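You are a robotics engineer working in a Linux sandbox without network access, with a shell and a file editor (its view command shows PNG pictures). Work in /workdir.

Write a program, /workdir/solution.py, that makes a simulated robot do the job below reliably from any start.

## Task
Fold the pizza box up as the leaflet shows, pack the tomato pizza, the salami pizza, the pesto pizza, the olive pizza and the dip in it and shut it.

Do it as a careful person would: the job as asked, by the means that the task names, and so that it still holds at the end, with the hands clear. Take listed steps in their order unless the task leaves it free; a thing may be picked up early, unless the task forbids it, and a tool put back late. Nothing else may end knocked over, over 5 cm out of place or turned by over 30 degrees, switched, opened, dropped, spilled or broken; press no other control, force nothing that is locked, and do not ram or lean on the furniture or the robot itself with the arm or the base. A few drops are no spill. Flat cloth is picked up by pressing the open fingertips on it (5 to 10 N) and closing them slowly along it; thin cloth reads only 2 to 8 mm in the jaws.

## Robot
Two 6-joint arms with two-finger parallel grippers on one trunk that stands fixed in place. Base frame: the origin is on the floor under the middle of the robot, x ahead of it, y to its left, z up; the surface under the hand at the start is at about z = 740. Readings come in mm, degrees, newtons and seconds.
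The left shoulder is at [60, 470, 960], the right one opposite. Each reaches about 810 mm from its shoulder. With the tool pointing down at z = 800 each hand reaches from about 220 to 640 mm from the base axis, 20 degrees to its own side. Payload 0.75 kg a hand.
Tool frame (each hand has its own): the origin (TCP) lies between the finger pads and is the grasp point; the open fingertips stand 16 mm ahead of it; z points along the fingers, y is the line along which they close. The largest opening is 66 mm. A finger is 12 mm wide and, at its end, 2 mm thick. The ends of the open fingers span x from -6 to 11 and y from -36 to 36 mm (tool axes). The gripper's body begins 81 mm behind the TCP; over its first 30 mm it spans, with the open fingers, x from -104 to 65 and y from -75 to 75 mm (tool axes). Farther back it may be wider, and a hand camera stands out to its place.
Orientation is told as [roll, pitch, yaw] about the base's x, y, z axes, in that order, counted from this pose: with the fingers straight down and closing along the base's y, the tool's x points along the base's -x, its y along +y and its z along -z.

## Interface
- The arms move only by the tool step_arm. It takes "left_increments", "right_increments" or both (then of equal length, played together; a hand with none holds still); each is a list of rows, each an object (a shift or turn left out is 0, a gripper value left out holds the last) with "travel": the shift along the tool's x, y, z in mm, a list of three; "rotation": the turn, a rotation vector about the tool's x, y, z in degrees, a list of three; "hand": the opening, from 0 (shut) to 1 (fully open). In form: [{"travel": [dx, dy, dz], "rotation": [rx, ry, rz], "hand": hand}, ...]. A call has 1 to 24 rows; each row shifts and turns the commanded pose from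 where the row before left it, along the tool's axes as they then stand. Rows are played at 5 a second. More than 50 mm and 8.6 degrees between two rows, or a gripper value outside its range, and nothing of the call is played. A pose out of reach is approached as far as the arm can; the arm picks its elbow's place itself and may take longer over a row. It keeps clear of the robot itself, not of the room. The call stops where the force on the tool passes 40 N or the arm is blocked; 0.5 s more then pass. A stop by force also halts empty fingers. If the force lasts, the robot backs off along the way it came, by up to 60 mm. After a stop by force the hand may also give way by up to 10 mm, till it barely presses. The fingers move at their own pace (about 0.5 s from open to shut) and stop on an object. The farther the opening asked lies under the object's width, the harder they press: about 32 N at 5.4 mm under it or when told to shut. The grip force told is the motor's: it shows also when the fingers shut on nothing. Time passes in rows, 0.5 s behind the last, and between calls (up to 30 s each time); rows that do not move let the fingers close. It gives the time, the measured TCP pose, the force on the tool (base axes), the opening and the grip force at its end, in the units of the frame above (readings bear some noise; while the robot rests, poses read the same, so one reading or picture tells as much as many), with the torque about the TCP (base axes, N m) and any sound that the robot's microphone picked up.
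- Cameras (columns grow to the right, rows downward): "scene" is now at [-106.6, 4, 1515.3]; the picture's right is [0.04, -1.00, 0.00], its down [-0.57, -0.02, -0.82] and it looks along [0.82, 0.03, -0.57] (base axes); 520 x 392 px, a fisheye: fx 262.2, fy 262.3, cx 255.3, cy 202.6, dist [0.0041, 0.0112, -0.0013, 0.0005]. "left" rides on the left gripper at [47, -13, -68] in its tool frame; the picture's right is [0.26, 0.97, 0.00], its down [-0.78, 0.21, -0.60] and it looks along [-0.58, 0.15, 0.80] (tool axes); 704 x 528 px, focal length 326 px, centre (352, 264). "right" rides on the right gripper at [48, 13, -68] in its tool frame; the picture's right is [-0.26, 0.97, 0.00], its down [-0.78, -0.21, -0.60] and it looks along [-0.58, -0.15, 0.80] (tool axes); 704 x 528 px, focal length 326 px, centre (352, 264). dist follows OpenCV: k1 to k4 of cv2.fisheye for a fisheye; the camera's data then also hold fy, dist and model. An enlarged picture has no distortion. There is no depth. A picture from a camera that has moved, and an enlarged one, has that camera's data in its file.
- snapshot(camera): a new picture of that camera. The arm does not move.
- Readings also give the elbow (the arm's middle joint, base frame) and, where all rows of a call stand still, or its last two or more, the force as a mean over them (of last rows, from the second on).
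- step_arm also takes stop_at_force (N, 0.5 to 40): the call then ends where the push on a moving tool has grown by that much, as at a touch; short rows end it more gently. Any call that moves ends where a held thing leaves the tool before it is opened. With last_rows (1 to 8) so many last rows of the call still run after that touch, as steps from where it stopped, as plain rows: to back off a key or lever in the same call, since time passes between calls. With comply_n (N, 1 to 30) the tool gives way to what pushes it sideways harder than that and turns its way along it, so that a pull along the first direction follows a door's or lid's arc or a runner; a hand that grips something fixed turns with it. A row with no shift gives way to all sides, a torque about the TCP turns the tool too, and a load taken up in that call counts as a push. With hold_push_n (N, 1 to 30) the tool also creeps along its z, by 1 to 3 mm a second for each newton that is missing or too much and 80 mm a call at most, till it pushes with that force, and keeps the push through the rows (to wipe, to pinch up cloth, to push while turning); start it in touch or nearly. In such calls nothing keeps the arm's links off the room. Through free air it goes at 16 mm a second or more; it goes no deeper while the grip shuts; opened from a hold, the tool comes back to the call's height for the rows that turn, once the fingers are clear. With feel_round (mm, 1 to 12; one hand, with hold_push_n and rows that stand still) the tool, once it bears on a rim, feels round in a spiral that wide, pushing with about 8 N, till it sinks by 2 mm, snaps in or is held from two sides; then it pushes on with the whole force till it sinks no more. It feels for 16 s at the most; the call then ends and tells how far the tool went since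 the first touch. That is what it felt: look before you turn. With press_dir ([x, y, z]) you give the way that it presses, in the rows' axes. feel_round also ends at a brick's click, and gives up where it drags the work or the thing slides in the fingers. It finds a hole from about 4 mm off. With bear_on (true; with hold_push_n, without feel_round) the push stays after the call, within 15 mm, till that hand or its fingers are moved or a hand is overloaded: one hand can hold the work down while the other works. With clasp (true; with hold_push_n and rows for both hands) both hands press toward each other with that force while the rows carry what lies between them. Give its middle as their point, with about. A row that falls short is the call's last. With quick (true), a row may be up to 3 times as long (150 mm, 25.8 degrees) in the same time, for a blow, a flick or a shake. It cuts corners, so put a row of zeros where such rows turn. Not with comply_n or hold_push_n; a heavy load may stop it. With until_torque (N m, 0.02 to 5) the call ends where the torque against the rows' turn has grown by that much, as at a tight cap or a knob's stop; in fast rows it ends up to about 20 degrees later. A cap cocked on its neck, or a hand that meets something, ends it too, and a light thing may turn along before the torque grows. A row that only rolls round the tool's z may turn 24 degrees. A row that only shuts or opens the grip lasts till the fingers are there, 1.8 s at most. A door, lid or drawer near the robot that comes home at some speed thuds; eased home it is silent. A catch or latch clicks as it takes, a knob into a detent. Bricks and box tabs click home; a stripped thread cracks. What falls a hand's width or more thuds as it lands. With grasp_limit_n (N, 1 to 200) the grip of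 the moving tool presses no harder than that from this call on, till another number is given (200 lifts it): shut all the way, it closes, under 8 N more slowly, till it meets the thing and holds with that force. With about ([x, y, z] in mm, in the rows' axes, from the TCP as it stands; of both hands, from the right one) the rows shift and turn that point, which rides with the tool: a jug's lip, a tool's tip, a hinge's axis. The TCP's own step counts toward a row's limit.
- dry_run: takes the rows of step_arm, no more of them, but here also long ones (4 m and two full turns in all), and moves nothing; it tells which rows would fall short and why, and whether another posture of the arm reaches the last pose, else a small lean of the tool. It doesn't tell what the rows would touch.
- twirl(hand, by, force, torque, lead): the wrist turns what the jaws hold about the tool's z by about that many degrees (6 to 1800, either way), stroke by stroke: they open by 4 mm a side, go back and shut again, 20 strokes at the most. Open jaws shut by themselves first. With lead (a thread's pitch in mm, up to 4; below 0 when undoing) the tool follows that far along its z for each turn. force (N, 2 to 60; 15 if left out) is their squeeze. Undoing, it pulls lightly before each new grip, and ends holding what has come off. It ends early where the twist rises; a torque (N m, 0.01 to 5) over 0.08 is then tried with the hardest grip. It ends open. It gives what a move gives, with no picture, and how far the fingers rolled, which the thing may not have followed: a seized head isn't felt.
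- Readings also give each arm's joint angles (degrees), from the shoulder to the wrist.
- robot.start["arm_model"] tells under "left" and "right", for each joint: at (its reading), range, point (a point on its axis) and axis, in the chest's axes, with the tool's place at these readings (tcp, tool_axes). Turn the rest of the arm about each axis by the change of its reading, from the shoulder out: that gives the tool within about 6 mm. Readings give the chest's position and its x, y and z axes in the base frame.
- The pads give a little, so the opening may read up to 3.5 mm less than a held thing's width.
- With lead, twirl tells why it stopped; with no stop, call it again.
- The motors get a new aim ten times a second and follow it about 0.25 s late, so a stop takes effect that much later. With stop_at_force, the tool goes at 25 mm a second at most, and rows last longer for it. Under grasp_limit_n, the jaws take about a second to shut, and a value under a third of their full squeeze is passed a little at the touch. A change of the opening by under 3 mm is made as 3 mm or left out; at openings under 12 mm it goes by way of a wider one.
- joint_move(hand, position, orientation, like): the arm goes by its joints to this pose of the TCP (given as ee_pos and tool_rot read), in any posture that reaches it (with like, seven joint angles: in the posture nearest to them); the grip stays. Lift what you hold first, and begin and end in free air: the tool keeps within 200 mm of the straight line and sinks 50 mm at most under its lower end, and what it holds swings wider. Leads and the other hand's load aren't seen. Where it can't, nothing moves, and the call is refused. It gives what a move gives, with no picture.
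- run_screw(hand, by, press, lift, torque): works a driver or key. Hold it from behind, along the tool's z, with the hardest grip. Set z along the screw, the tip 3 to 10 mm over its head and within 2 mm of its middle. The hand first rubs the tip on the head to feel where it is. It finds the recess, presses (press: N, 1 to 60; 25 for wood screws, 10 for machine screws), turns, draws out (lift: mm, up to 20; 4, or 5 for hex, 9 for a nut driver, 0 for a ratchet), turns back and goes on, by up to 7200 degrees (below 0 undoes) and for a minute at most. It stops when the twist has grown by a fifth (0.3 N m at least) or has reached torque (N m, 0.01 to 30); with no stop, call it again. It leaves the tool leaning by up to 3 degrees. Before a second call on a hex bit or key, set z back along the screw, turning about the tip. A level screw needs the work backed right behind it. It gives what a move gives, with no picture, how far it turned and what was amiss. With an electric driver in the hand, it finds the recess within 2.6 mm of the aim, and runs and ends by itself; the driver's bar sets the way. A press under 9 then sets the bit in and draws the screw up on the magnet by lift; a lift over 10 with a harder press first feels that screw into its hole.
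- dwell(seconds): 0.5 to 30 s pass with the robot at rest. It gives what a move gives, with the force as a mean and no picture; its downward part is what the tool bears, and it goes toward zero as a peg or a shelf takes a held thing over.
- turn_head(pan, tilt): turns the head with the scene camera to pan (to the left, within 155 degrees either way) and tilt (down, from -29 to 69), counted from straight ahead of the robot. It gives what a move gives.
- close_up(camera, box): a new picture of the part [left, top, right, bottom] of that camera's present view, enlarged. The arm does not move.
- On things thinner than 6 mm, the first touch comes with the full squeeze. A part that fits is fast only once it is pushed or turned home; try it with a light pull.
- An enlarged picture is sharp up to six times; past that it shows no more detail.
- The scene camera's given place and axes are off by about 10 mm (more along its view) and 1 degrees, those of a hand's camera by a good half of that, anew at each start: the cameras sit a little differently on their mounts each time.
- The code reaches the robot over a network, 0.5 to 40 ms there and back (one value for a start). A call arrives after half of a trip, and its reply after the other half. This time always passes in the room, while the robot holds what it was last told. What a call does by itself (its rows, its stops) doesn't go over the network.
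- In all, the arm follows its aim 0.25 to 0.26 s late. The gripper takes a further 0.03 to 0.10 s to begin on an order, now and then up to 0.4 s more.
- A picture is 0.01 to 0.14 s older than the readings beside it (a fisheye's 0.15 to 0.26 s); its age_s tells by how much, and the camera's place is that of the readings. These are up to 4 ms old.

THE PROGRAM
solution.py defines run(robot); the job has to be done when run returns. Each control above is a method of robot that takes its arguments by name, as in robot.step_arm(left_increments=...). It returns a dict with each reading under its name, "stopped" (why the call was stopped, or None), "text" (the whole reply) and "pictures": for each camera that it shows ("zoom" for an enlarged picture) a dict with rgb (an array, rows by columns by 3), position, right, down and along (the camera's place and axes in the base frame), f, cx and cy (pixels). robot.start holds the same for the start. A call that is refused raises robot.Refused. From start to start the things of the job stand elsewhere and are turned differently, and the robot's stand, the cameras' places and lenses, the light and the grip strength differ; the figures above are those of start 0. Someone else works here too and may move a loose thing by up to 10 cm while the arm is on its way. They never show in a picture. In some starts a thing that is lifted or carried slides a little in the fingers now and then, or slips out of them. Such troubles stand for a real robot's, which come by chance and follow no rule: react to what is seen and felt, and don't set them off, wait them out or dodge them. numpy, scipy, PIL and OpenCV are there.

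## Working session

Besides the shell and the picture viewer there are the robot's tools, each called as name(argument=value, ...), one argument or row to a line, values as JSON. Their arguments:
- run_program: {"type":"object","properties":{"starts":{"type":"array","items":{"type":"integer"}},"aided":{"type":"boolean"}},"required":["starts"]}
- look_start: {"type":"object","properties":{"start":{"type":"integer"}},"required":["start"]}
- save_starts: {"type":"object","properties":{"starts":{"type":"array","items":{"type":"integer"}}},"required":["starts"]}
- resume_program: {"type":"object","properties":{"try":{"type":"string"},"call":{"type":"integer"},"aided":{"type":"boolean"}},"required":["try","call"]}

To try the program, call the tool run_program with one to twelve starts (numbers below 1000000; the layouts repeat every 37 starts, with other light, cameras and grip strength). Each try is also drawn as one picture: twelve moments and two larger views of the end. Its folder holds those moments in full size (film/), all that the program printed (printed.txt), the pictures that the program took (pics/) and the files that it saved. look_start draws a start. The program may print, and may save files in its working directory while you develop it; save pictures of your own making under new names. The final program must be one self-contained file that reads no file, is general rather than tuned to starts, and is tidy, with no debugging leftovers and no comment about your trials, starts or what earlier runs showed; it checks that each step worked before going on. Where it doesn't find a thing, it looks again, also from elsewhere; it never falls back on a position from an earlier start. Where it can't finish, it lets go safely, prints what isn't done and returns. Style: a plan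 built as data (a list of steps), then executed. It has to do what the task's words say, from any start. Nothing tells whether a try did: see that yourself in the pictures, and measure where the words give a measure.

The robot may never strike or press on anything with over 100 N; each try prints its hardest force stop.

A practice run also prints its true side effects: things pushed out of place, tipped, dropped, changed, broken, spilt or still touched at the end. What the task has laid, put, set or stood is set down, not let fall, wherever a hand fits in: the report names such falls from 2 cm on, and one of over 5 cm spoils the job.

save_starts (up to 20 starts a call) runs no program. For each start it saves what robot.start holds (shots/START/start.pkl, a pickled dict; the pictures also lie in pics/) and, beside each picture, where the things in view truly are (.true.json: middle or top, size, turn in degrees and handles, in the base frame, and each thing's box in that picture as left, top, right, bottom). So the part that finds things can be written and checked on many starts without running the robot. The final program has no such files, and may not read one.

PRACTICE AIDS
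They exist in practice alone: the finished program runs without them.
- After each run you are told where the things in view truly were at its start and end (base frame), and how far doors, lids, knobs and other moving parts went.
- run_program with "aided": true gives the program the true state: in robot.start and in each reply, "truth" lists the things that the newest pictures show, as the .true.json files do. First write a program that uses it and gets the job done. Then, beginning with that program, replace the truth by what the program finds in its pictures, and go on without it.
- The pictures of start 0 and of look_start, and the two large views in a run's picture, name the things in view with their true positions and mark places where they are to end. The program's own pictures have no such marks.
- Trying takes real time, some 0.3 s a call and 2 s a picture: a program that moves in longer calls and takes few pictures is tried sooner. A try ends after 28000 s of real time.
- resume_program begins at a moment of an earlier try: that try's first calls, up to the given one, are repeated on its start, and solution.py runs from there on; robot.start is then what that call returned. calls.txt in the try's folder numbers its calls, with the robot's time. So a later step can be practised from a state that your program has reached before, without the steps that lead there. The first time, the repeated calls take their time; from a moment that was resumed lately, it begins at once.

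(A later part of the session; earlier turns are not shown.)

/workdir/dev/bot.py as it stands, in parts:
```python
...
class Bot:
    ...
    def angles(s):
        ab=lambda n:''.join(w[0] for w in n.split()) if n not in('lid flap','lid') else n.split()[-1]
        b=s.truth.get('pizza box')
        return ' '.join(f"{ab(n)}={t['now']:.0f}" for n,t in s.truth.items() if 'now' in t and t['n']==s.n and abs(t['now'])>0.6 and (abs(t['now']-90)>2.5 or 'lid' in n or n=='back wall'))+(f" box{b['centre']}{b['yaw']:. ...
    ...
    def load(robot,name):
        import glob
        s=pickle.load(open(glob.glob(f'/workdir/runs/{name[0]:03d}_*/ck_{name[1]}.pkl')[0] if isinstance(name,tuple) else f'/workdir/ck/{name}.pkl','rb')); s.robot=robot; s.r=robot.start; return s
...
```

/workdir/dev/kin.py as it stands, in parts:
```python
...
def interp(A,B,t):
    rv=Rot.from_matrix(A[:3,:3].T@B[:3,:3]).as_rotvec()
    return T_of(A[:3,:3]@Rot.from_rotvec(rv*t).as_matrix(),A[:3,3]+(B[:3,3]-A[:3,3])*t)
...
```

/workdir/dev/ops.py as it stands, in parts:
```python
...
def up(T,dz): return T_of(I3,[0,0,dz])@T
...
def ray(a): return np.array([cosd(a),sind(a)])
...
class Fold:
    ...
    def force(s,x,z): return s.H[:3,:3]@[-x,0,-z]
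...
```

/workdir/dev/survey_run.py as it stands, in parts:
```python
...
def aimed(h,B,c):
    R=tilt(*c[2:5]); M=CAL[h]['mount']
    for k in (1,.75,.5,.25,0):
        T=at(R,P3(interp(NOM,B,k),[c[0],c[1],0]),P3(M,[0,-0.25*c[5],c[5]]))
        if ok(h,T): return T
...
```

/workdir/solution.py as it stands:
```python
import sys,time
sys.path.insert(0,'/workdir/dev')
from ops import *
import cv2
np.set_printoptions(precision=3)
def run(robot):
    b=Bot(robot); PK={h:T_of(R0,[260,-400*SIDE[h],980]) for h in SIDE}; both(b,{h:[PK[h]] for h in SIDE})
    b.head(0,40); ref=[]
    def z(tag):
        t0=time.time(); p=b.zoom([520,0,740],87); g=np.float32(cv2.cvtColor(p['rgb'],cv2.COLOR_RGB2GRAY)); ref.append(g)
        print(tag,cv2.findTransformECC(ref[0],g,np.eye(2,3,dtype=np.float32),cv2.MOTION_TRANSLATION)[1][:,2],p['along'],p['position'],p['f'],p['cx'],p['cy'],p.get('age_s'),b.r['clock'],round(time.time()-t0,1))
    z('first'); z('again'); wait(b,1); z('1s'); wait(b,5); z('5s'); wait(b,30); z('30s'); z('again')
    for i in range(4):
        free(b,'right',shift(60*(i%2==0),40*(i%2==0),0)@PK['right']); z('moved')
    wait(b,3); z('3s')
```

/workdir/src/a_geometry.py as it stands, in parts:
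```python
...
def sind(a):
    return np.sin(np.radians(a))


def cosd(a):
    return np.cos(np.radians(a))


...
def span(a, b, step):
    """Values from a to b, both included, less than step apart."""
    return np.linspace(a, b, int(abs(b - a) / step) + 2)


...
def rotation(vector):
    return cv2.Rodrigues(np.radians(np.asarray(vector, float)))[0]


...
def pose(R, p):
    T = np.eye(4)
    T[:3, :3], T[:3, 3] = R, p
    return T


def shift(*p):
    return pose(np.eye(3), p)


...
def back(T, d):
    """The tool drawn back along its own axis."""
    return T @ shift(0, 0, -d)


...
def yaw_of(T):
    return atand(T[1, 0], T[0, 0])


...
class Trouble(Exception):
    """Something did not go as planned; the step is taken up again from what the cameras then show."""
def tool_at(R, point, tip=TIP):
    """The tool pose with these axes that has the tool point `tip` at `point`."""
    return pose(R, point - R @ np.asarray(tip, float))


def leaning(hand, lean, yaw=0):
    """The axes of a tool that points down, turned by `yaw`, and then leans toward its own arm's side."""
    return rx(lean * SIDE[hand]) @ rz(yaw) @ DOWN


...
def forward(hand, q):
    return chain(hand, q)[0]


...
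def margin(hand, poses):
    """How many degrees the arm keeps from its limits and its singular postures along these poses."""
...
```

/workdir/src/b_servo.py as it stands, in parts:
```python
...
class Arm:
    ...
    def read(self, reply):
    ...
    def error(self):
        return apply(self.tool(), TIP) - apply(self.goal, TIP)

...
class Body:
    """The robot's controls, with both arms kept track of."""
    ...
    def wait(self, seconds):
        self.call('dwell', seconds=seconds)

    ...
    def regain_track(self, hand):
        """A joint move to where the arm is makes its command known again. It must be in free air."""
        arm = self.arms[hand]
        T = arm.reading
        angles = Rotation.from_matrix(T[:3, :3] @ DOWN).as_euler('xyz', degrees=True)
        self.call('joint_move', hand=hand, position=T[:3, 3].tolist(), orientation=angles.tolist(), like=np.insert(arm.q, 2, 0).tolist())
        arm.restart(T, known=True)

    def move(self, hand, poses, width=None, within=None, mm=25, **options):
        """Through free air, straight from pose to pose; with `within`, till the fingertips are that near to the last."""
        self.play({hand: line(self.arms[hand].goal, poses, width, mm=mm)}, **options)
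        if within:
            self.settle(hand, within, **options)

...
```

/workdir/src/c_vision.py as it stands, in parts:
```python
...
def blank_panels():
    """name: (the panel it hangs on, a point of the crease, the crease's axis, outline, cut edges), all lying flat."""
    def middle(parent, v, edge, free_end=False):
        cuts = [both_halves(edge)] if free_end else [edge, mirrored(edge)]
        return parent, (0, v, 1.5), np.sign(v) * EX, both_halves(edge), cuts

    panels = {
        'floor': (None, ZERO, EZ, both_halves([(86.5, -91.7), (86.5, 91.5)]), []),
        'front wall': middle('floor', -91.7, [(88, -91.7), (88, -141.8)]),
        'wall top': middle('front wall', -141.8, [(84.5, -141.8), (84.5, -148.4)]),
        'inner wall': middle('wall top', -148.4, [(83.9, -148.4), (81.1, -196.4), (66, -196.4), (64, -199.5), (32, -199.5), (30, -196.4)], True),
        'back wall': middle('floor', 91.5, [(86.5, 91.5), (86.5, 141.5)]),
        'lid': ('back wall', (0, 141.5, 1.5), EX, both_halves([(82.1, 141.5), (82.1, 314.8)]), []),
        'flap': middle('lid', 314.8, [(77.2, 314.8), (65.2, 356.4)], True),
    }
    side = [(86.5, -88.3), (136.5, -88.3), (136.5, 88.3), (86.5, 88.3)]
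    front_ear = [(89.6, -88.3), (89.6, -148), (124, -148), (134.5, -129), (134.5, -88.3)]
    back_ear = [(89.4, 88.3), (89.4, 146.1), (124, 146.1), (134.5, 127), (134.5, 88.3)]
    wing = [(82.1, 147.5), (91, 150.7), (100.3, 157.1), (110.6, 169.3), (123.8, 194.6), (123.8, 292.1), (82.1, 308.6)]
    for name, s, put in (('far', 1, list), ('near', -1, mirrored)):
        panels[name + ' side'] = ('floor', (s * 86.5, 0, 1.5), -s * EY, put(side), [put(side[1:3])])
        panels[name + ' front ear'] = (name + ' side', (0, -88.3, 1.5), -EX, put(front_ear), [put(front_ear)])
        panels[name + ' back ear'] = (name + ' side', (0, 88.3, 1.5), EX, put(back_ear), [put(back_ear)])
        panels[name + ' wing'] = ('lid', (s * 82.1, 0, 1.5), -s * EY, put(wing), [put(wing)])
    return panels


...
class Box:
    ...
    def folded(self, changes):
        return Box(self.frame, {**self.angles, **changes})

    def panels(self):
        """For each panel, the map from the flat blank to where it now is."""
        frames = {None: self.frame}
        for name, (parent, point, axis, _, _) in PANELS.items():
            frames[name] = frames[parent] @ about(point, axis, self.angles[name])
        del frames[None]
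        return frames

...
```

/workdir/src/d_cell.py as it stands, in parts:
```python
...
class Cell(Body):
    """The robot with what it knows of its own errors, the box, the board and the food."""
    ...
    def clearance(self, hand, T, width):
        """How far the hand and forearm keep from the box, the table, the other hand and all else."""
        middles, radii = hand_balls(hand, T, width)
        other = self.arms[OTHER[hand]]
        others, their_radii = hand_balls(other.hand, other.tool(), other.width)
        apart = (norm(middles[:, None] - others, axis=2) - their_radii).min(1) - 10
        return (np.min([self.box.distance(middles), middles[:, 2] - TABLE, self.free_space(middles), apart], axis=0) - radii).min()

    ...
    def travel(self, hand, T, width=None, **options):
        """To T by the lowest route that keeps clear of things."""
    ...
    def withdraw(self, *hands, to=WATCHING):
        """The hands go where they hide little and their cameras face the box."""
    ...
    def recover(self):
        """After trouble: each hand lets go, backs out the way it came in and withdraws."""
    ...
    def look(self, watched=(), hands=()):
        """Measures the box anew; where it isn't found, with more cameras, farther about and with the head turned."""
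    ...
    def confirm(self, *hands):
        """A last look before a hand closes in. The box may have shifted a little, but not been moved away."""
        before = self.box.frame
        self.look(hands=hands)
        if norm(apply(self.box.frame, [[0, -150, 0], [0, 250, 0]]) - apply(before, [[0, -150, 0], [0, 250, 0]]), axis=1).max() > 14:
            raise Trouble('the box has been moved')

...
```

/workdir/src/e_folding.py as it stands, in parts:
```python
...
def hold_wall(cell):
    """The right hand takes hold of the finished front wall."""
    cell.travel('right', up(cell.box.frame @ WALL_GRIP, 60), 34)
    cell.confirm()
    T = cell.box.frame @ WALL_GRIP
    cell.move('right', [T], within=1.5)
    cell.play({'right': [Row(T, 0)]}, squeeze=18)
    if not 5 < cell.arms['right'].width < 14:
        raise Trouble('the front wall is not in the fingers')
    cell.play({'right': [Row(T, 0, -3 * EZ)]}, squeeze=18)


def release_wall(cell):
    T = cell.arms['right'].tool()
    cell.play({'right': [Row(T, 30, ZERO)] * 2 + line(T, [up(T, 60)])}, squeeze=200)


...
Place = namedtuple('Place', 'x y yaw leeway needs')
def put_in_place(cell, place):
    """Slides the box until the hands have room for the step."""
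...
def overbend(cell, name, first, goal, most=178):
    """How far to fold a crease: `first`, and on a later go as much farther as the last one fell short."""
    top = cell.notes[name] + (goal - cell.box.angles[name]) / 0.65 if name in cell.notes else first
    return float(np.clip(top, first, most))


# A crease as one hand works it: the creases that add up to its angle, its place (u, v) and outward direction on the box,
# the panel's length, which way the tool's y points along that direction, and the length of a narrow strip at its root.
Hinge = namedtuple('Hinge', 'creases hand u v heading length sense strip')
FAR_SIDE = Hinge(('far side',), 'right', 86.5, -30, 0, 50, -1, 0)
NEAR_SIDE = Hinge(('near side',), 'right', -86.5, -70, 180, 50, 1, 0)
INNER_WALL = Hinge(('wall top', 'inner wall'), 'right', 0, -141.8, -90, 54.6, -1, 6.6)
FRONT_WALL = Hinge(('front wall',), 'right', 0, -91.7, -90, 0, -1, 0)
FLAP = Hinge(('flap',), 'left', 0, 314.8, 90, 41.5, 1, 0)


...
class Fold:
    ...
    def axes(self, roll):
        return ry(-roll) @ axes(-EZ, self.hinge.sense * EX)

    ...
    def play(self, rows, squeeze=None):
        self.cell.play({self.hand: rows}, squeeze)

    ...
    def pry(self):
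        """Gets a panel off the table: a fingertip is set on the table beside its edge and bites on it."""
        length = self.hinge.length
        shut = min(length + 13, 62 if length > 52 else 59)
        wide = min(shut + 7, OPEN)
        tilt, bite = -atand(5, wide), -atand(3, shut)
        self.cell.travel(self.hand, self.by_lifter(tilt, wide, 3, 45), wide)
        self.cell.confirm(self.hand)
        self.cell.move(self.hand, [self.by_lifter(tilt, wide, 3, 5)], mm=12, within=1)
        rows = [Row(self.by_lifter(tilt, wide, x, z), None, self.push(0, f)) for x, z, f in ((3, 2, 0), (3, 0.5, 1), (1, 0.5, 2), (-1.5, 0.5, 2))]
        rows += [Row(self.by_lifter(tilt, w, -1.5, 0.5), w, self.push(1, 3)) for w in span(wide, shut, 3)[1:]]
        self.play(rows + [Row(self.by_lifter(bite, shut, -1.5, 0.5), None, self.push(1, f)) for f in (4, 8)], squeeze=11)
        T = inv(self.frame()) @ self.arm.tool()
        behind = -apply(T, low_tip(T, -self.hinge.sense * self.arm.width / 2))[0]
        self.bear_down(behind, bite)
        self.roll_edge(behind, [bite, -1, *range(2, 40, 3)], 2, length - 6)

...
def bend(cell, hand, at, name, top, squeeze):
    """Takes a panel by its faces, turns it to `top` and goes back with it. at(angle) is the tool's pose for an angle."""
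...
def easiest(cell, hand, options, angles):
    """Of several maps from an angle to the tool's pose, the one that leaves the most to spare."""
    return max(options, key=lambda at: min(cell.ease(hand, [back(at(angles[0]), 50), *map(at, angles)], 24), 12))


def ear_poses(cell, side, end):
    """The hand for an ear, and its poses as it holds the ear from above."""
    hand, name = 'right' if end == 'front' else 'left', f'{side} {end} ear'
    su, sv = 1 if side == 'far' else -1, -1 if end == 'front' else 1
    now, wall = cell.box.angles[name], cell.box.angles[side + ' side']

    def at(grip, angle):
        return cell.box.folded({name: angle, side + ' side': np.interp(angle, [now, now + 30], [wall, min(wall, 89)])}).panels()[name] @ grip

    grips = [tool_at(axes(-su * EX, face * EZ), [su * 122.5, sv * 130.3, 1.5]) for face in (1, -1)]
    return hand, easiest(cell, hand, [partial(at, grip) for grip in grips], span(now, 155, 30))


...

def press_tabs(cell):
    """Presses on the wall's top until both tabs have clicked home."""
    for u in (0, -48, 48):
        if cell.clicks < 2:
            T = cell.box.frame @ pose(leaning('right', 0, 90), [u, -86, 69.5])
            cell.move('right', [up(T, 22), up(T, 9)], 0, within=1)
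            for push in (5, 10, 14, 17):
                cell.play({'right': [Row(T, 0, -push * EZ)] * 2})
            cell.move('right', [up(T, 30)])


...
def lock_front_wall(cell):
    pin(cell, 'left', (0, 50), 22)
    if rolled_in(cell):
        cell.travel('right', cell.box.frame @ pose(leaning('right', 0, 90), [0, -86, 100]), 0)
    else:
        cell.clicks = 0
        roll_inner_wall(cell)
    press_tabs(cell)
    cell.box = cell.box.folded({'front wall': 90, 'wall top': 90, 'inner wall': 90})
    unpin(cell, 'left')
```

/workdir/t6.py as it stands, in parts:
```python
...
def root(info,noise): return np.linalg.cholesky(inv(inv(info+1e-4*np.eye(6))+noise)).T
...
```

```bash
cd /workdir; python3 - <<'EOF'
s=open('src/e_folding.py').read()
s=s.replace('''# the panel's length, which way the tool's y points along that direction, and the length of a narrow strip at its root.
Hinge = namedtuple('Hinge', 'creases hand u v heading length sense strip')
FAR_SIDE = Hinge(('far side',), 'right', 86.5, -30, 0, 50, -1, 0)
NEAR_SIDE = Hinge(('near side',), 'right', -86.5, -70, 180, 50, 1, 0)
INNER_WALL = Hinge(('wall top', 'inner wall'), 'right', 0, -141.8, -90, 54.6, -1, 6.6)
FRONT_WALL = Hinge(('front wall',), 'right', 0, -91.7, -90, 0, -1, 0)
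FLAP = Hinge(('flap',), 'left', 0, 314.8, 90, 41.5, 1, 0)
''','''# the panel's length, the opening that pries it, which way the tool's y points, and the length of a narrow strip at its root.
Hinge = namedtuple('Hinge', 'creases hand u v heading length bite sense strip')
FAR_SIDE = Hinge(('far side',), 'right', 86.5, -30, 0, 50, 59, -1, 0)
NEAR_SIDE = Hinge(('near side',), 'right', -86.5, -70, 180, 50, 59, 1, 0)
INNER_WALL = Hinge(('wall top', 'inner wall'), 'right', 0, -141.8, -90, 54.6, 62, -1, 6.6)
FRONT_WALL = Hinge(('front wall',), 'right', 0, -91.7, -90, 0, 0, -1, 0)
FLAP = Hinge(('flap',), 'left', 0, 314.8, 90, 41.5, 54.5, 1, 0)
''')
s=s.replace('''        length = self.hinge.length
        shut = min(length + 13, 62 if length > 52 else 59)
        wide = min(shut + 7, OPEN)
''','''        shut, wide = self.hinge.bite, min(self.hinge.bite + 7, OPEN)
''').replace("2, length - 6)","2, self.hinge.length - 6)")
s=s.replace("T = cell.box.frame @ pose(leaning('right', 0, 90), [u, -86, 69.5])","T = cell.box.frame @ shift(u, 0, 0) @ WALL_PRESS")
s=s.replace("cell.box.frame @ pose(leaning('right', 0, 90), [0, -86, 100])","up(cell.box.frame @ WALL_PRESS, 30)")
s=s.replace('''def press_tabs(cell):''','''WALL_PRESS = tool_at(leaning('right', 0, 90), [0, -86, 53])


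def press_tabs(cell):''')
open('src/e_folding.py','w').write(s)
EOF
cat > src/f_lid.py <<'EOF'
from e_folding import *


# ---------------------------------------------------------------------------- the lid

def lid_point(wall, slope, s, d=-1.5):
    """(v, z) of the point s along the lid and d inside it, with the back wall and the lid at these angles to the table."""
    return [91.5, 1.5] + 50 * ray(wall) + s * ray(slope) + d * ray(slope + 90)


def flap_point(wall, slope, flap, r, d=-1.5):
    return lid_point(wall, slope, 173.3, 0) + r * ray(slope + flap) + d * ray(slope + flap + 90)


def in_profile(cell, point, lean, y=0.0):
    """The pose in the box's middle plane that leans toward the lid's end and has the fingertip at y on this (v, z)."""
    return cell.box.frame @ tool_at(rx(-lean) @ DOWN, [0, *point], TIP + [0, y, 0])


def under_flap(cell, wall, load=1.0, d=-1.5, r=26):
    """The left hand with a fingertip under the flap; under load the lid and the flap give a little."""
    point = flap_point(wall, wall + 10 * load, cell.box.angles['flap'] + 10 * load, r, d)
    return in_profile(cell, point, np.interp(wall, [20, 90], [50, 12]), 20)


def lid_needs(cell):
    return [('left', [under_flap(cell, wall) for wall in (0, 20, 45, 70, 90)], 40)]


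def raise_lid(cell):
    """A fingertip goes under the lifted flap and carries it up, and the lid and the back wall with it."""
    at, now = partial(under_flap, cell), cell.box.angles['back wall']
    hold_wall(cell)
    cell.travel('left', up(at(now, 0, -6, 60), 40), 40)
    cell.move('left', [up(at(now, 0, -6, 52), -8)], within=1.5)
    cell.move('left', [at(now, 0, -6)], mm=8)
    for part in np.array_split(span(now, 90, 4), 3):
        cell.play({'left': [Row(at(wall, min((wall - now) / 12, 1))) for wall in part]})
    cell.wait(4)
    cell.play({'left': [Row(at(wall, (wall - 30) / 60)) for wall in span(90, 30, 5)]})
    cell.move('left', [at(30, 0) @ shift(0, 15, -45)])
    cell.box = cell.box.folded({'back wall': 45})
    release_wall(cell)


def wing_poses(cell, side):
    """The left hand's poses as it holds a wing by its faces from the lid's free end."""
    name, su = side + ' wing', 1 if side == 'far' else -1

    def at(grip, angle):
        return cell.box.folded({name: angle}).panels()[name] @ grip

    grips = [tool_at(axes([-su * sind(skew), -cosd(skew), 0], face * EZ), [su * 106, 284, 1.5]) for skew in (25, 15, 5) for face in (-1, 1)]
    return easiest(cell, 'left', [partial(at, grip) for grip in grips], span(cell.box.angles[name], 118, 30))


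def wing_pinch(cell, side, skew, face, angle):
    """The pose that has one finger on the outside of the lid and one on the outside of the wing."""
    su, half = 1 if side == 'far' else -1, (180 - angle) / 2
    inward = np.array([-su * cosd(half), 0, sind(half)])
    R = axes(sind(skew) * inward - cosd(skew) * EY, face * np.array([su * sind(half), 0, cosd(half)]))
    point = [su * 82.1, 276, 1.5] + inward * (29 * cosd(half) - 1.5 * sind(half))
    return cell.box.panels()['lid'] @ tool_at(R, point, TIP + 5 * np.sign(R[:, 0] @ inward) * EX)


def pinch_poses(cell, side):
    options = [partial(wing_pinch, cell, side, skew, face) for skew in (28, 22, 16) for face in (-1, 1)]
    return easiest(cell, 'left', options, span(cell.box.angles[side + ' wing'], 170, 30))


def wing_needs(side, cell):
    now = cell.box.angles[side + ' wing']
    at, top = (wing_poses(cell, side), 118) if now < 55 else (pinch_poses(cell, side), 170)
    return [('left', [back(at(now), 50), *map(at, span(now, top, 45))], 30)]


def fold_wing(side, cell):
    """A flat wing is turned up by its faces. One that stands is pinched against the lid."""
    name = side + ' wing'
    hold_wall(cell)
    now = cell.box.angles[name]
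    if now < 55:
        bend(cell, 'left', wing_poses(cell, side), name, 118, 28)
    else:
        at, top = pinch_poses(cell, side), overbend(cell, name, 166, 94, 184)
        width = lambda angle: 58 * sind((180 - angle) / 2) + 3 * cosd((180 - angle) / 2)
        cell.travel('left', back(at(now), 50), width(now) + 12)
        cell.confirm()
        cell.move('left', [at(now)], within=1.5)
        cell.play({'left': [Row(at(now), width(now) + 5)] + [Row(at(a), width(a)) for a in span(now, top, 6)]}, squeeze=200)
        cell.wait(6)
        cell.play({'left': [Row(at(a), width(a)) for a in span(top, 90, 7)[1:]] + [Row(at(90), width(90) + 12)] * 2})
        cell.move('left', [back(at(90), 50)])
        cell.box, cell.notes[name] = cell.box.folded({name: 90}), top
    release_wall(cell)


def flap_poses(cell):
    def at(grip, angle):
        return cell.box.folded({'flap': angle}).panels()['flap'] @ grip

    grips = [tool_at(axes(-EY, face * EZ), [0, 334, 1.5]) for face in (-1, 1)]
    return easiest(cell, 'left', [partial(at, grip) for grip in grips], span(cell.box.angles['flap'], 84, 30))


def flap_needs(cell):
    return [('left', list(map(flap_poses(cell), span(cell.box.angles['flap'], 84, 30))), 24)]


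def fold_flap(cell):
    hold_wall(cell)
    bend(cell, 'left', flap_poses(cell), 'flap', 84, 28)
    release_wall(cell)
EOF
cat > src/z_plan.py <<'EOF'
from f_lid import *


# ---------------------------------------------------------------------------- the plan

# A step is tried until `done`, at most `tries` times. Before each go the box is put in `place`; after it,
# the creases in `watch` are measured, group by group, within the ranges given.
Step = namedtuple('Step', 'name done act place watch tries', defaults=(None, (), 4))


def reached(least, *creases):
    return lambda cell: sum(cell.box.angles[name] for name in creases) >= least


def central(needs):
    return Place(358, -35, 2, 30, needs)


def side_steps():
    sides = {'far': FAR_SIDE, 'near': NEAR_SIDE}
    for side, hinge in sides.items():
        yield Step(f'raise the {side} side', reached(56, side + ' side'), partial(lift_panel, hinge),
                   central(partial(lifting_needs, hinge)), [{side + ' side': (0, 95)}], 9)
    for side, hinge in sides.items():
        watch = [{side + ' side': (45, 110)}] + [{f'{side} {end} ear': (-60, 10)} for end in ('front', 'back')]
        yield Step(f'square the {side} side', reached(87, side + ' side'), partial(square_side, hinge),
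                   central(partial(squaring_needs, hinge)), watch, 5)
    for end, side in product(('front', 'back'), sides):
        name = f'{side} {end} ear'
        yield Step(f'fold in the {name}', reached(86.5, name), partial(fold_ear, side, end),
                   central(partial(ear_needs, side, end)), [{side + ' side': (75, 105)}, {name: (-60, 115)}])


def front_steps():
    walls = [{'front wall': (0, 100)}, {'wall top': (0, 100), 'inner wall': (0, 115)}]
    yield Step('lift the inner wall', reached(14, *INNER_WALL.creases), partial(lift_panel, INNER_WALL),
               central(partial(lifting_needs, INNER_WALL)), [{'inner wall': (0, 70)}], 6)
    yield Step('raise the front wall', reached(38, 'front wall'), raise_front_wall,
               central(front_needs), [{'front wall': (0, 80), 'inner wall': (0, 60)}])
    yield Step('roll the inner wall in and lock its tabs', locked, lock_front_wall, central(front_needs), walls, 5)


def lid_steps():
    lid = {'back wall': (0, 100), 'lid': (-20, 40)}
    yield Step('lift the flap', reached(18, 'flap'), partial(lift_panel, FLAP),
               Place(358, -128, 2, 12, partial(lifting_needs, FLAP)), [{'flap': (0, 70)}], 6)
    yield Step('raise the back wall and the lid', reached(35, 'back wall'), raise_lid, Place(358, -110, 2, 60, lid_needs), [lid, {'flap': (0, 70)}])
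    for side in ('far', 'near'):
        yield Step(f'fold in the {side} wing', reached(91, side + ' wing'), partial(fold_wing, side),
                   Place(358, -90, 2, 60, partial(wing_needs, side)), [{'back wall': (25, 80)}, {side + ' wing': (-10, 115)}], 6)
    yield Step('fold the flap', reached(38, 'flap'), fold_flap, Place(358, -90, 2, 60, flap_needs), [{'back wall': (25, 80)}, {'flap': (0, 90)}])


PLAN = [Step('find the blank and learn the robot\'s errors', lambda cell: cell.board is not None, Cell.calibrate, tries=3),
        *side_steps(), *front_steps(), *lid_steps()]


def attempt(cell, step):
    """One go at a step, and a look at what came of it."""
    try:
        if step.place:
            put_in_place(cell, step.place)
        step.act(cell)
        cell.withdraw(*SIDE)
    except Trouble as trouble:
        print(f'{step.name}: {trouble}')
        cell.recover()
    if cell.board:
        cell.look(step.watch, SIDE)


def carry_out(cell, step):
    for _ in range(step.tries):
        if not step.done(cell):
            attempt(cell, step)
    return step.done(cell)


def run(robot):
    cell, to_do = Cell(robot), list(PLAN)
    try:
        while to_do and carry_out(cell, to_do[0]):
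            to_do.pop(0)
    except Trouble as trouble:
        print(f'{to_do[0].name}: {trouble}')
    print('Not done: ' + '; '.join(step.name for step in to_do) if to_do else 'The box is folded, packed and shut.')
EOF
cat > dev/footer.py <<'EOF'


# ======================= development only
import pickle as _pk, time as _time, traceback as _tb
np.set_printoptions(precision=1, suppress=True, linewidth=220)
_D = dict(n=0, truth={}, log=None, t0=_time.time(), step=0)
_NAMES = {'far side': 'right side', 'near side': 'left side', 'far front ear': 'right front ear', 'near front ear': 'left front ear',
          'far back ear': 'right back ear', 'near back ear': 'left back ear', 'far wing': 'right lid wing', 'near wing': 'left lid wing', 'flap': 'lid flap'}
_ab = lambda n: ''.join(w[0] for w in n.split()) if ' ' in n else n
def LOG(*a):
    print(_D['n'], *a, file=_D['log'], flush=True)
def _true(name):
    t = _D['truth'].get(_NAMES.get(name, name)); return t['now'] if t and 'now' in t else np.nan
def _state(all=False):
    out = []
    for n in CREASES:
        v = _true(n)
        if np.isfinite(v) and (abs(v - _D.setdefault('last', {}).get(n, 0)) > 0.8 or (all and abs(v) > 0.8)): out.append(f'{_ab(n)}={v:.0f}'); _D['last'][n] = v
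    b = _D['truth'].get('pizza box')
    if b:
        key = (*b['centre'], b['yaw'], b['tilt'])
        if key != _D.get('lastbox') or all: out.append('box' + ','.join(f'{x:.0f}' for x in key))
        _D['lastbox'] = key
    for n in ('tomato pizza', 'salami pizza', 'pesto pizza', 'olive pizza', 'dip'):
        b = _D['truth'].get(n)
        if b:
            key = (*b['centre'], b['yaw'], b['tilt'])
            if key != _D.get('last' + n, key): out.append(n[:3] + ','.join(f'{x:.0f}' for x in key))
            _D['last' + n] = key
    return ' '.join(out)
_call = Body.call
def _logged_call(self, name, **kw):
    _D['n'] += 1
    try: r = _call(self, name, **kw)
    except Trouble as t: LOG(name, 'REFUSED', str(t)[:200]); raise
    for t in r.get('truth') or []: _D['truth'][t['name'].replace('pizza box ', '')] = t
    if name in ('step_arm', 'dwell'):
        hands = [h for h in SIDE if h + '_increments' in kw]
        who = [f.name for f in _tb.extract_stack()[:-1] if f.name not in ('play', 'move', 'move_both', 'call', 'wait', '<lambda>')][-1]
        LOG(who, *[f"{h[0]}:e{self.arms[h].error()} F{self.arms[h].force.round()} w{self.arms[h].width} g{self.arms[h].squeeze}" for h in hands], _state(),
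            *[x[:160] for x in r['text'].split('\n') if x.startswith('heard')], (r['stopped'] or '')[:120])
    return r
Body.call = _logged_call
_look = Cell.look
def _logged_look(self, watched=(), hands=()):
    fit = _look(self, watched, hands); b = _D['truth'].get('pizza box'); B = self.box.frame
    d = f"d{B[:2, 3] - b['centre'][:2]} {yaw_of(B) - b['yaw']:.1f}" if b else ''
    names = [n for g in watched for n in g]
    LOG('LOOK', f'{B[:3, 3]} {yaw_of(B):.1f}', d, f'm{fit.matched.sum()}/{fit.missing.sum():.0f} rms{fit.rms:.2f}',
        *[f'{_ab(n)}={self.box.angles[n]:.1f}({_true(n):.0f})' for n in CREASES if n in names or abs(self.box.angles[n] - _true(n)) > 2.5])
    return fit
Cell.look = _logged_look
Cell.__getstate__ = lambda self: {k: v for k, v in self.__dict__.items() if k != 'robot'}
_attempt = attempt
def attempt(cell, step):
    i = [s.name for s in PLAN].index(step.name)
    if step.name.startswith(STOP_AT or '#'): raise Trouble('stop here')
    arms = {h: a.__dict__ for h, a in cell.arms.items()}
    state = {k: v for k, v in cell.__dict__.items() if k not in ('robot', 'arms', 'box')}
    _pk.dump((i, _D['n'], {k: v for k, v in _D.items() if k != 'log'}, state, arms, cell.box.__dict__), open(f"ck_{_D['n']}.pkl", 'wb'))
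    n0 = _D['n']; LOG('==== ATTEMPT', step.name, _state(True))
    _attempt(cell, step)
    names = [n for g in step.watch for n in g]
    LOG('==== RESULT', n0, step.name[:24], *[f'{_ab(n)}={cell.box.angles[n]:.0f}({_true(n):.0f})' for n in names], 'ok' if step.done(cell) else '', f"t{_time.time() - _D['t0']:.0f}")
def run(robot):
    _D['log'] = open('log.txt', 'w'); cell, first = Cell(robot), 0
    for t in robot.start.get('truth') or []: _D['truth'][t['name'].replace('pizza box ', '')] = t
    if RESUME:
        first, _, d, state, arms, box = _pk.load(open(RESUME, 'rb')); _D.update(d); cell.__dict__.update(state); cell.box.__dict__.update(box)
        for h in arms: cell.arms[h].__dict__.update(arms[h])
        _D['t0'] = _time.time()
    to_do = list(PLAN[first:])
    try:
        HOOK(cell)
        while to_do and carry_out(cell, to_do[0]): to_do.pop(0)
    except Trouble as trouble: print(f'{to_do[0].name}: {trouble}')
    except Exception: print(_tb.format_exc()[-900:])
    LOG('END', _state(True))
    print('calls', _D['n'], 'first not done:', to_do[0].name if to_do else None)
def HOOK(cell): pass
EOF
cat > build.py <<'EOF'
#!/usr/bin/env python3
"""build.py final | build.py [stop=NAME] [resume=RUN:CALL] [hook=FILE]"""
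import sys,glob,re
opt=dict(a.split('=',1) if '=' in a else (a,1) for a in sys.argv[1:])
parts=[re.sub(r'^from [a-z]_\w+ import \*\n','',open(f).read(),flags=re.M).strip('\n') for f in sorted(glob.glob('/workdir/src/*.py'))]
s='\n\n\n'.join(parts)+'\n'
if 'final' not in opt:
    ck=None
    if 'resume' in opt:
        r,c=opt['resume'].split(':'); ck=glob.glob(f'/workdir/runs/{int(r):03d}_*/ck_{c}.pkl')[0]; print(ck)
    s+=open('/workdir/dev/footer.py').read()+f"STOP_AT = {opt.get('stop')!r}\nRESUME = {ck!r}\n"
    if 'hook' in opt: s+=open(opt['hook']).read()
open('/workdir/solution.py','w').write(s); compile(s,'solution.py','exec'); print(len(s.split('\n')),'lines')
EOF
chmod +x build.py; ./build.py stop="fold in the far front"; python3 -c "import solution"; python3 -m pyflakes solution.py 2>&1 | head
```

```text
1738 lines
python3.13: No module named pyflakes
```

run_program(
  starts=[2,8],
  aided=true,
)

```text
start 2: the program ran to its end; ended at 360 s after 274 calls; force stops 0; side effects: none; picture: runs/071_start2/film.png
truly, at the start (base frame, mm): pizza box middle [271.0, 4.0, 741.0], turned 1.0 degrees; tomato pizza middle [528.0, 186.0, 759.0], turned -87.0 degrees; pizza box inside top [271.0, 5.0, 743.0], turned 1.0 degrees; salami pizza middle [528.0, 88.0, 759.0], turned -92.0 degrees; pesto pizza middle [527.0, -10.0, 759.0], turned -88.0 degrees; olive pizza middle [527.0, -108.0, 759.0], turned -93.0 degrees; dip middle [527.0, -199.0, 763.0], turned -90.0 degrees; pizza box wall top middle [273.0, -141.0, 741.0], turned to -0.0 degrees (shut 90.0, open 0.0); pizza box front wall middle [273.0, -113.0, 741.0], turned to -0.0 degrees (shut 90.0, open 0.0); pizza box right front ear middle [384.0, -112.0, 741.0], turned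 to -0.0 degrees (shut 90.0, open 0.0); pizza box inner wall middle [274.0, -169.0, 741.0], turned to 0.0 degrees (shut 90.0, open 0.0); pizza box right side middle [382.0, 6.0, 741.0], turned to 0.0 degrees (shut 90.0, open 0.0); pizza box back wall middle [268.0, 120.0, 741.0], turned to -0.0 degrees (shut 90.0, open 0.0); pizza box right back ear middle [380.0, 122.0, 741.0], turned to 0.0 degrees (shut 90.0, open 0.0); pizza box right lid wing middle [368.0, 237.0, 741.0], turned to 0.0 degrees (shut 90.0, open 0.0); pizza box lid middle [266.0, 232.0, 741.0], turned to 0.0 degrees (shut 90.0, open 0.0)
truly, at the end (base frame, mm): pizza box middle [219.0, -37.0, 742.0], turned -12.0 degrees; tomato pizza middle [528.0, 186.0, 759.0], turned -87.0 degrees; pizza box inside top [219.0, -36.0, 743.0], turned -12.0 degrees; salami pizza middle [528.0, 88.0, 759.0], turned -92.0 degrees; pesto pizza middle [527.0, -10.0, 759.0], turned -88.0 degrees; olive pizza middle [527.0, -108.0, 759.0], turned -93.0 degrees; dip middle [527.0, -199.0, 763.0], turned -90.0 degrees; battery barrel middle [298.0, -397.0, 783.0], turned -90.0 degrees; microphone handle middle [418.0, -407.0, 792.0], turned -90.0 degrees; cell holder middle [298.0, -437.0, 753.0], turned -90.0 degrees; pizza box right front ear middle [304.0, -175.0, 748.0], turned to 0.1 degrees (shut 90.0, open 0.0); pizza box inner wall middle [184.0, -207.0, 742.0], turned to -0.0 degrees (shut 90.0, open 0.0); pizza box wall top middle [190.0, -179.0, 742.0], turned to -0.0 degrees (shut 90.0, open 0.0); pizza box lid flap middle [286.0, 291.0, 742.0], turned to 0.3 degrees (shut 90.0, open 0.0); pizza box front wall middle [196.0, -152.0, 742.0], turned to 0.6 degrees (shut 90.0, open 0.0); six-sided ring middle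 [448.0, -492.0, 744.0], turned -90.0 degrees
truly, parts that move: pizza box wall top turns from 90 (shut) to 0 (open) degrees: -0 at the start, -0 to -0 on the way, -0 at the end; pizza box front wall turns from 90 (shut) to 0 (open) degrees: -0 at the start, -0 to 1 on the way, 0.6 at the end; pizza box right front ear turns from 90 (shut) to 0 (open) degrees: -0 at the start, -0 to 0.1 on the way, 0.1 at the end; pizza box inner wall turns from 90 (shut) to 0 (open) degrees: 0 at the start, 0 to 0 on the way, -0 at the end; pizza box right side turns from 90 (shut) to 0 (open) degrees: 0 at the start, 0 to 40.5 on the way, 15.1 at the end; pizza box back wall turns from 90 (shut) to 0 (open) degrees: -0 at the start, -0.2 to 1.2 on the way, -0 at the end; pizza box right back ear turns from 90 (shut) to 0 (open) degrees: 0 at the start, 0 to 0 on the way, 0 at the end; pizza box right lid wing turns from 90 (shut) to 0 (open) degrees: 0 at the start, 0 to 0.3 on the way, 0.3 at the end
raise the far side: out of reach
calls 274 first not done: raise the far side

start 8: the program ran to its end; ended at 472 s after 369 calls; force stops 0; side effects: none; picture: runs/071_start8/film.png
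truly, at the start (base frame, mm): pizza box middle [348.0, -74.0, 741.0], turned -21.0 degrees; tomato pizza middle [605.0, 129.0, 759.0], turned -95.0 degrees; pizza box inside top [348.0, -73.0, 743.0], turned -21.0 degrees; salami pizza middle [592.0, 32.0, 759.0], turned -100.0 degrees; pesto pizza middle [579.0, -65.0, 759.0], turned -96.0 degrees; olive pizza middle [566.0, -162.0, 759.0], turned -101.0 degrees; dip middle [554.0, -252.0, 763.0], turned -98.0 degrees; pizza box lid middle [429.0, 139.0, 741.0], turned to 0.0 degrees (shut 90.0, open 0.0); pizza box left lid wing middle [335.0, 178.0, 741.0], turned to 0.0 degrees (shut 90.0, open 0.0); pizza box back wall middle [389.0, 35.0, 741.0], turned to -0.0 degrees (shut 90.0, open 0.0); pizza box left back ear middle [285.0, 74.0, 741.0], turned to 0.0 degrees (shut 90.0, open 0.0); pizza box lid flap middle [467.0, 239.0, 741.0], turned to 0.0 degrees (shut 90.0, open 0.0); pizza box right lid wing middle [525.0, 106.0, 741.0], turned to 0.0 degrees (shut 90.0, open 0.0); microphone handle middle [468.0, -457.0, 792.0], turned -90.0 degrees; pizza box right front ear middle [410.0, -224.0, 741.0], turned to -0.0 degrees (shut 90.0, open 0.0); battery barrel middle [348.0, -447.0, 783.0], turned -90.0 degrees
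truly, at the end (base frame, mm): pizza box middle [318.0, -53.0, 742.0], turned -6.0 degrees; tomato pizza middle [605.0, 129.0, 759.0], turned -95.0 degrees; pizza box inside top [318.0, -52.0, 743.0], turned -6.0 degrees; salami pizza middle [592.0, 32.0, 759.0], turned -100.0 degrees; pesto pizza middle [579.0, -65.0, 759.0], turned -96.0 degrees; olive pizza middle [566.0, -162.0, 759.0], turned -101.0 degrees; dip middle [554.0, -252.0, 763.0], turned -98.0 degrees; battery barrel middle [348.0, -447.0, 783.0], turned -90.0 degrees; pizza box inner wall middle [300.0, -226.0, 742.0], turned to 0.0 degrees (shut 90.0, open 0.0); pizza box wall top middle [303.0, -198.0, 742.0], turned to -0.0 degrees (shut 90.0, open 0.0); pizza box front wall middle [306.0, -170.0, 742.0], turned to 0.0 degrees (shut 90.0, open 0.0); pizza box right front ear middle [416.0, -182.0, 742.0], turned to 0.0 degrees (shut 90.0, open 0.0); microphone handle middle [468.0, -457.0, 792.0], turned -90.0 degrees; cell holder middle [348.0, -487.0, 753.0], turned -90.0 degrees; pizza box left front ear middle [195.0, -158.0, 742.0], turned to 0.0 degrees (shut 90.0, open 0.0); pizza box lid flap middle [353.0, 280.0, 742.0], turned to 0.0 degrees (shut 90.0, open 0.0)
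truly, parts that move: pizza box lid turns from 90 (shut) to 0 (open) degrees: 0 at the start, 0 to 0 on the way, 0 at the end; pizza box left lid wing turns from 90 (shut) to 0 (open) degrees: 0 at the start, 0 to 0.1 on the way, 0.1 at the end; pizza box back wall turns from 90 (shut) to 0 (open) degrees: -0 at the start, -0 to -0 on the way, 0 at the end; pizza box left back ear turns from 90 (shut) to 0 (open) degrees: 0 at the start, 0 to 0 on the way, 0 at the end; pizza box lid flap turns from 90 (shut) to 0 (open) degrees: 0 at the start, 0 to 0 on the way, 0 at the end; pizza box right lid wing turns from 90 (shut) to 0 (open) degrees: 0 at the start, 0 to 0.1 on the way, 0.1 at the end; pizza box right front ear turns from 90 (shut) to 0 (open) degrees: -0 at the start, -0 to 0.1 on the way, 0 at the end; pizza box inner wall turns from 90 (shut) to 0 (open) degrees: 0 at the start, 0 to 0 on the way, 0 at the end
calls 369 first not done: raise the far side
```

```bash
cd /workdir; grep -v "^[0-9]* travel\|^[0-9]* withdraw" runs/071_start2/log.txt | cut -c1-150 | head -70; echo; grep "LOOK\|RESULT" runs/071_start8/log.txt | cut -c1-150 | head -24
```

```text
0 ==== ATTEMPT find the blank and learn the robot's errors box271,4,741,1,0
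10 turn_head  
68 LOOK [272.5   4.3 740. ] 1.1 d[1.5 0.3] 0.1 m731/0 rms0.41
68 ==== RESULT 0 find the blank and learn ok t96
68 ==== ATTEMPT raise the far side box271,4,741,1,0
71 LOOK [272.2   4.3 740. ] 1.1 d[1.2 0.3] 0.1 m147/0 rms0.25
72 drag l:e[-0.5  0.6 -0.9] F[1. 0. 1.] w0.0 g17.9 r:e[-2.4 -0.7 -3.3] F[1. 0. 2.] w0.0 g18.2  
73 settle r:e[3.4 1.  2.9] F[-1. -1. -2.] w0.0 g17.4  
74 settle r:e[-3.4 -1.2 -3.2] F[1. 1. 1.] w0.0 g18.1  
75 settle r:e[2.9 3.6 3.7] F[-0.  1. -1.] w0.0 g17.9  
76 settle r:e[-1.1 -0.2  0.6] F[ 2.  3. -1.] w0.0 g17.6  
77 settle l:e[ 0.7 -2.   2.7] F[-0.  2. -2.] w0.0 g17.8  
78 settle l:e[ 1.1  0.4 -0.2] F[ 1. -1.  1.] w0.0 g17.7  
79 drag l:e[ 0.3  2.6 -0.1] F[-1.  2. 17.] w0.0 g17.8 r:e[-2.4 -1.5 -0.1] F[-0. -2. 17.] w0.0 g18.6  
80 drag l:e[1.1 0.7 0.1] F[-5.  4. 11.] w0.0 g17.9 r:e[-0.3 -8.1  0. ] F[0. 1. 2.] w0.0 g18.1 box316,-36,742,1,0 
81 drag l:e[ 1.4  0.5 -0. ] F[-4.  6. 12.] w0.0 g18.1 r:e[ 2.3 -0.5  3.5] F[-0. -1. -1.] w0.0 g17.5 box317,-36,742,1,0 
82 drag l:e[ 1.2 -0.1  1.6] F[-0. -1. -2.] w0.0 g18.2 r:e[ 1.2 -2.4  1.6] F[ 0.  0. -2.] w0.0 g17.7 box316,-36,742,1,0 
89 LOOK [318.6 -34.9 740. ] 1.1 d[2.6 1.1] 0.1 m979/0 rms0.40
92 LOOK [318.4 -34.7 740. ] 1.0 d[2.4 1.3] 0.0 m463/0 rms0.31
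93 pry r:e[-1.9 -0.4 -3.2] F[1. 0. 0.] w66.1 g0.0  
94 settle r:e[1.3 1.5 4.1] F[ 1.  0. -2.] w66.1 g0.1  
95 settle r:e[ 0.   0.5 -2.4] F[-4. -4.  0.] w66.1 g0.0  
96 settle r:e[-0.5 -1.6 -1.2] F[ 4.  4. -2.] w66.1 g0.0  
97 settle r:e[-0.7  1.2  1.2] F[-0. -2. -2.] w66.1 g0.0  
98 pry r:e[-0.9  2.  -0.6] F[-1. -3. 17.] w59.4 g3.2 box313,-35,741,1,0 
99 bear_down r:e[-0.5  1.9  0.1] F[ 8.  7. 36.] w58.0 g0.4  
100 roll_edge r:e[-0.2  1.2  0.1] F[5. 4. 4.] w52.6 g3.6 fs=2 box311,-35,741,0,0 
101 roll_edge r:e[-0.5 -1.8 -0.6] F[ 8.  7. 17.] w47.6 g4.4 fs=7 box306,-37,741,0,0 
102 roll_edge r:e[-0.6 -3.1  0.2] F[ 8.  5. 18.] w47.3 g10.8 fs=12 box304,-37,741,-1,0 
103 roll_edge r:e[-3.8 -4.4 -2.1] F[ 4.  2. 17.] w39.8 g0.0 fs=0 box304,-37,742,-1,0 
104 let_go r:e[-1.   0.9  0. ] F[2. 4. 2.] w65.5 g0.1 box303,-38,742,0,0 
105 let_go r:e[-0.6 -1.2 -0.4] F[ 2.  1. -2.] w65.8 g0.0 box302,-38,742,0,0 
110 LOOK [304.4 -36.9 740. ] -0.4 d[2.4 1.1] -0.4 m860/0 rms0.39 fs=0.0(0)
110 ==== RESULT 68 raise the far side fs=0(0)  t147
110 ==== ATTEMPT raise the far side box302,-38,742,0,0
113 LOOK [304.2 -36.7 740. ] -0.5 d[2.2 1.3] -0.5 m434/0 rms0.27
114 pry r:e[-2.6  0.1 -2.9] F[0. 1. 1.] w65.8 g0.0  
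115 settle r:e[3.5 1.9 2.5] F[ 0. -1. -3.] w65.8 g0.1  
116 settle r:e[-1.1 -2.  -0.1] F[ 0.  2. -0.] w65.8 g0.1  
117 settle r:e[ 0.2  0.4 -0. ] F[-2. -4.  2.] w65.8 g0.1  
118 pry r:e[-1.4 -1.3 -0.9] F[ 1.  3. 19.] w58.5 g0.0 box300,-37,742,-1,0 
119 bear_down r:e[-0.1 -1.4  0.1] F[10.  6. 35.] w58.5 g0.0 box300,-37,741,-1,0 
120 roll_edge r:e[-0.9 -2.5  0.3] F[4. 4. 4.] w52.9 g4.1 fs=2 box296,-37,741,-1,0 
121 roll_edge r:e[-2.2 -5.3 -0.1] F[ 9.  5. 17.] w47.3 g3.3 fs=7 box290,-39,741,-2,0 
122 roll_edge r:e[-2.6 -5.4 -1. ] F[ 7.  5. 18.] w40.9 g0.0 fs=0 box289,-39,742,-2,0 
123 let_go r:e[-3.1 -1.2 -0.5] F[2. 4. 2.] w65.2 g0.1 box286,-39,742,-2,0 
124 let_go r:e[-1.2 -1.1  1.3] F[ 3.  4. -1.] w65.5 g0.0  
129 LOOK [287.6 -38.7 740. ] -1.8 d[1.6 0.3] 0.2 m877/0 rms0.37 fs=0.0(0)
129 ==== RESULT 110 raise the far side fs=0(0)  t168
129 ==== ATTEMPT raise the far side box286,-39,742,-2,0
132 LOOK [287.4 -38.5 740. ] -1.9 d[1.4 0.5] 0.1 m411/0 rms0.29
133 pry r:e[-3.5  0.6 -1.9] F[1. 1. 4.] w65.5 g0.0  
134 settle r:e[ 3.2 -0.2  1.7] F[-0.  1. -2.] w65.5 g0.1  
135 settle r:e[-3.  -0.9 -3.4] F[ 1. -1.  1.] w65.5 g0.1 box285,-39,742,-2,0 
136 settle r:e[1.6 2.5 4.5] F[ 1.  1. -2.] w65.5 g0.0  
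137 settle r:e[ 0.9 -0.1  0.2] F[-1. -1.  1.] w65.5 g0.0  
138 pry r:e[ 0.5 -1.3 -0.5] F[ 2.  0. 17.] w59.1 g0.1  
139 bear_down r:e[-0.  -1.4  0.1] F[ 9.  8. 35.] w59.1 g0.2 box285,-39,741,-2,0 
140 roll_edge r:e[-0.1 -2.8 -0. ] F[2. 1. 2.] w52.9 g1.0 fs=2 box282,-39,741,-2,0 
141 roll_edge r:e[ 0.5 -4.4 -0.8] F[ 8.  5. 18.] w48.2 g5.6 fs=7 box278,-39,741,-3,0 
142 roll_edge r:e[-1.1 -5.5 -0.4] F[ 7.  4. 17.] w41.7 g0.1 fs=0 box276,-40,742,-3,0 
143 let_go r:e[-2.  -1.1 -0.4] F[1. 2. 3.] w65.5 g0.0 box273,-39,741,-4,0 
144 let_go r:e[-0.4 -1.2 -1.1] F[ 2.  3. -2.] w65.5 g0.1 box273,-39,742,-4,0 
149 LOOK [275.1 -38.6 740. ] -3.7 d[2.1 0.4] 0.3 m858/0 rms0.36 fs=0.0(0)
149 ==== RESULT 129 raise the far side fs=0(0)  t193
149 ==== ATTEMPT raise the far side box273,-39,742,-4,0
152 LOOK [274.8 -38.9 740. ] -3.7 d[1.8 0.1] 0.3 m408/0 rms0.26
153 pry r:e[-4.9 -0.2 -2. ] F[-1. -2.  6.] w65.5 g0.1  
154 settle r:e[ 2.  -0.9 -1.2] F[-3. -4.  1.] w65.5 g0.0 box274,-39,742,-4,0 
155 settle r:e[-0.2 -0.3  0.8] F[ 3.  3. -2.] w65.5 g0.0  

68 LOOK [346.1 -74.6 740. ] -20.9 d[-1.9 -0.6] 0.1 m923/0 rms0.40
68 ==== RESULT 0 find the blank and learn ok t94
71 LOOK [346.2 -74.7 740. ] -20.9 d[-1.8 -0.7] 0.1 m283/0 rms0.26
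92 LOOK [354.8 -57.  740. ] -13.2 d[-1.2 -0. ] -0.2 m1032/0 rms0.42
95 LOOK [355.  -57.1 740. ] -13.2 d[-1.  -0.1] -0.2 m308/0 rms0.24
116 LOOK [357.  -54.4 740. ] -10.6 d[-2.  -0.4] 0.4 m1146/0 rms0.40
119 LOOK [357.6 -54.6 740. ] -10.6 d[-1.4 -0.6] 0.4 m317/0 rms0.27
137 LOOK [357.9 -54.1 740. ] -8.9 d[-2.1 -0.1] 0.1 m1052/0 rms0.45
140 LOOK [358.1 -54.4 740. ] -9.0 d[-1.9 -0.4] 0.0 m580/0 rms0.23
157 LOOK [346.7 -52.4 740. ] -10.2 d[-2.3 -0.4] -0.2 m1137/0 rms0.37 fs=0.9(0)
157 ==== RESULT 68 raise the far side fs=1(0)  t203
160 LOOK [347.3 -52.6 740. ] -10.2 d[-1.7 -0.6] -0.2 m309/0 rms0.28
176 LOOK [357.4 -56.8 740. ] -6.5 d[-1.6 -0.8] -0.5 m976/0 rms0.46
179 LOOK [357.8 -56.9 740. ] -6.5 d[-1.2 -0.9] -0.5 m569/0 rms0.28
194 LOOK [342.  -55.3 740. ] -8.3 d[-2.  -0.3] -0.3 m1110/0 rms0.38 fs=0.9(0)
194 ==== RESULT 157 raise the far side fs=1(0)  t245
197 LOOK [342.4 -55.7 740. ] -8.3 d[-1.6 -0.7] -0.3 m545/0 rms0.30
212 LOOK [330.  -52.1 740. ] -9.8 d[-2.  -0.1] 0.2 m1035/0 rms0.42 fs=1.9(1)
212 ==== RESULT 194 raise the far side fs=2(1)  t265
215 LOOK [330.1 -52.2 740. ] -9.8 d[-1.9 -0.2] 0.2 m532/0 rms0.27
232 LOOK [318.1 -49.9 740. ] -11.3 d[-1.9  0.1] -0.3 m911/0 rms0.44 fs=0.9(0)
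232 ==== RESULT 212 raise the far side fs=1(0)  t289
235 LOOK [318.4 -49.9 740. ] -11.3 d[-1.6  0.1] -0.3 m240/0 rms0.29
253 LOOK [336.7 -55.7 740. ] -6.0 d[-1.3 -0.7] 0.0 m1032/0 rms0.41
```

```bash
cd /workdir; cat > hook_id.py <<'EOF'
def HOOK(cell):
    rec=[]; rng=np.random.default_rng(1)
    for h in SIDE: cell.regain_track(h)
    cell.withdraw(*SIDE,to=PARKED)
    def note(h,kind):
        a=cell.arms[h]; rec.append(dict(h=h,kind=kind,q=a.q.copy(),aimed=a.aimed.copy(),ahead=a.ahead.copy(),sense=a.sense.copy(),F=a.force.copy()))
    for h,s in SIDE.items():
        n=0
        while n<12:
            R=rotation([s*rng.uniform(-20,45),rng.uniform(-35,35),0])@rz(rng.choice([0,90,-90]))@DOWN
            T=tool_at(R,[rng.uniform(270,480),-s*rng.uniform(-30,200),rng.uniform(800,850)])
            if margin(h,[T,up(T,40)])<12 or cell.clearance(h,T,66)<25: continue
            n+=1
            cell.travel(h,up(T,40)); note(h,'travel')
            cell.move(h,[T],mm=12); note(h,'slow')
            for k in range(3):
                a=cell.arms[h]; d=-np.sign(a.sense+1e-6)*rng.uniform(0.1,0.5,6)*rng.choice([1,1,-1],6)
                a.aimed=a.q.copy(); cell.play({h:[Row(forward(h,a.q+d))]}); note(h,'small')
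        cell.withdraw(h,to=PARKED)
    _pk.dump(rec,open('id.pkl','wb')); raise Trouble('done')
EOF
./build.py hook=hook_id.py
```

```text
1758 lines
```

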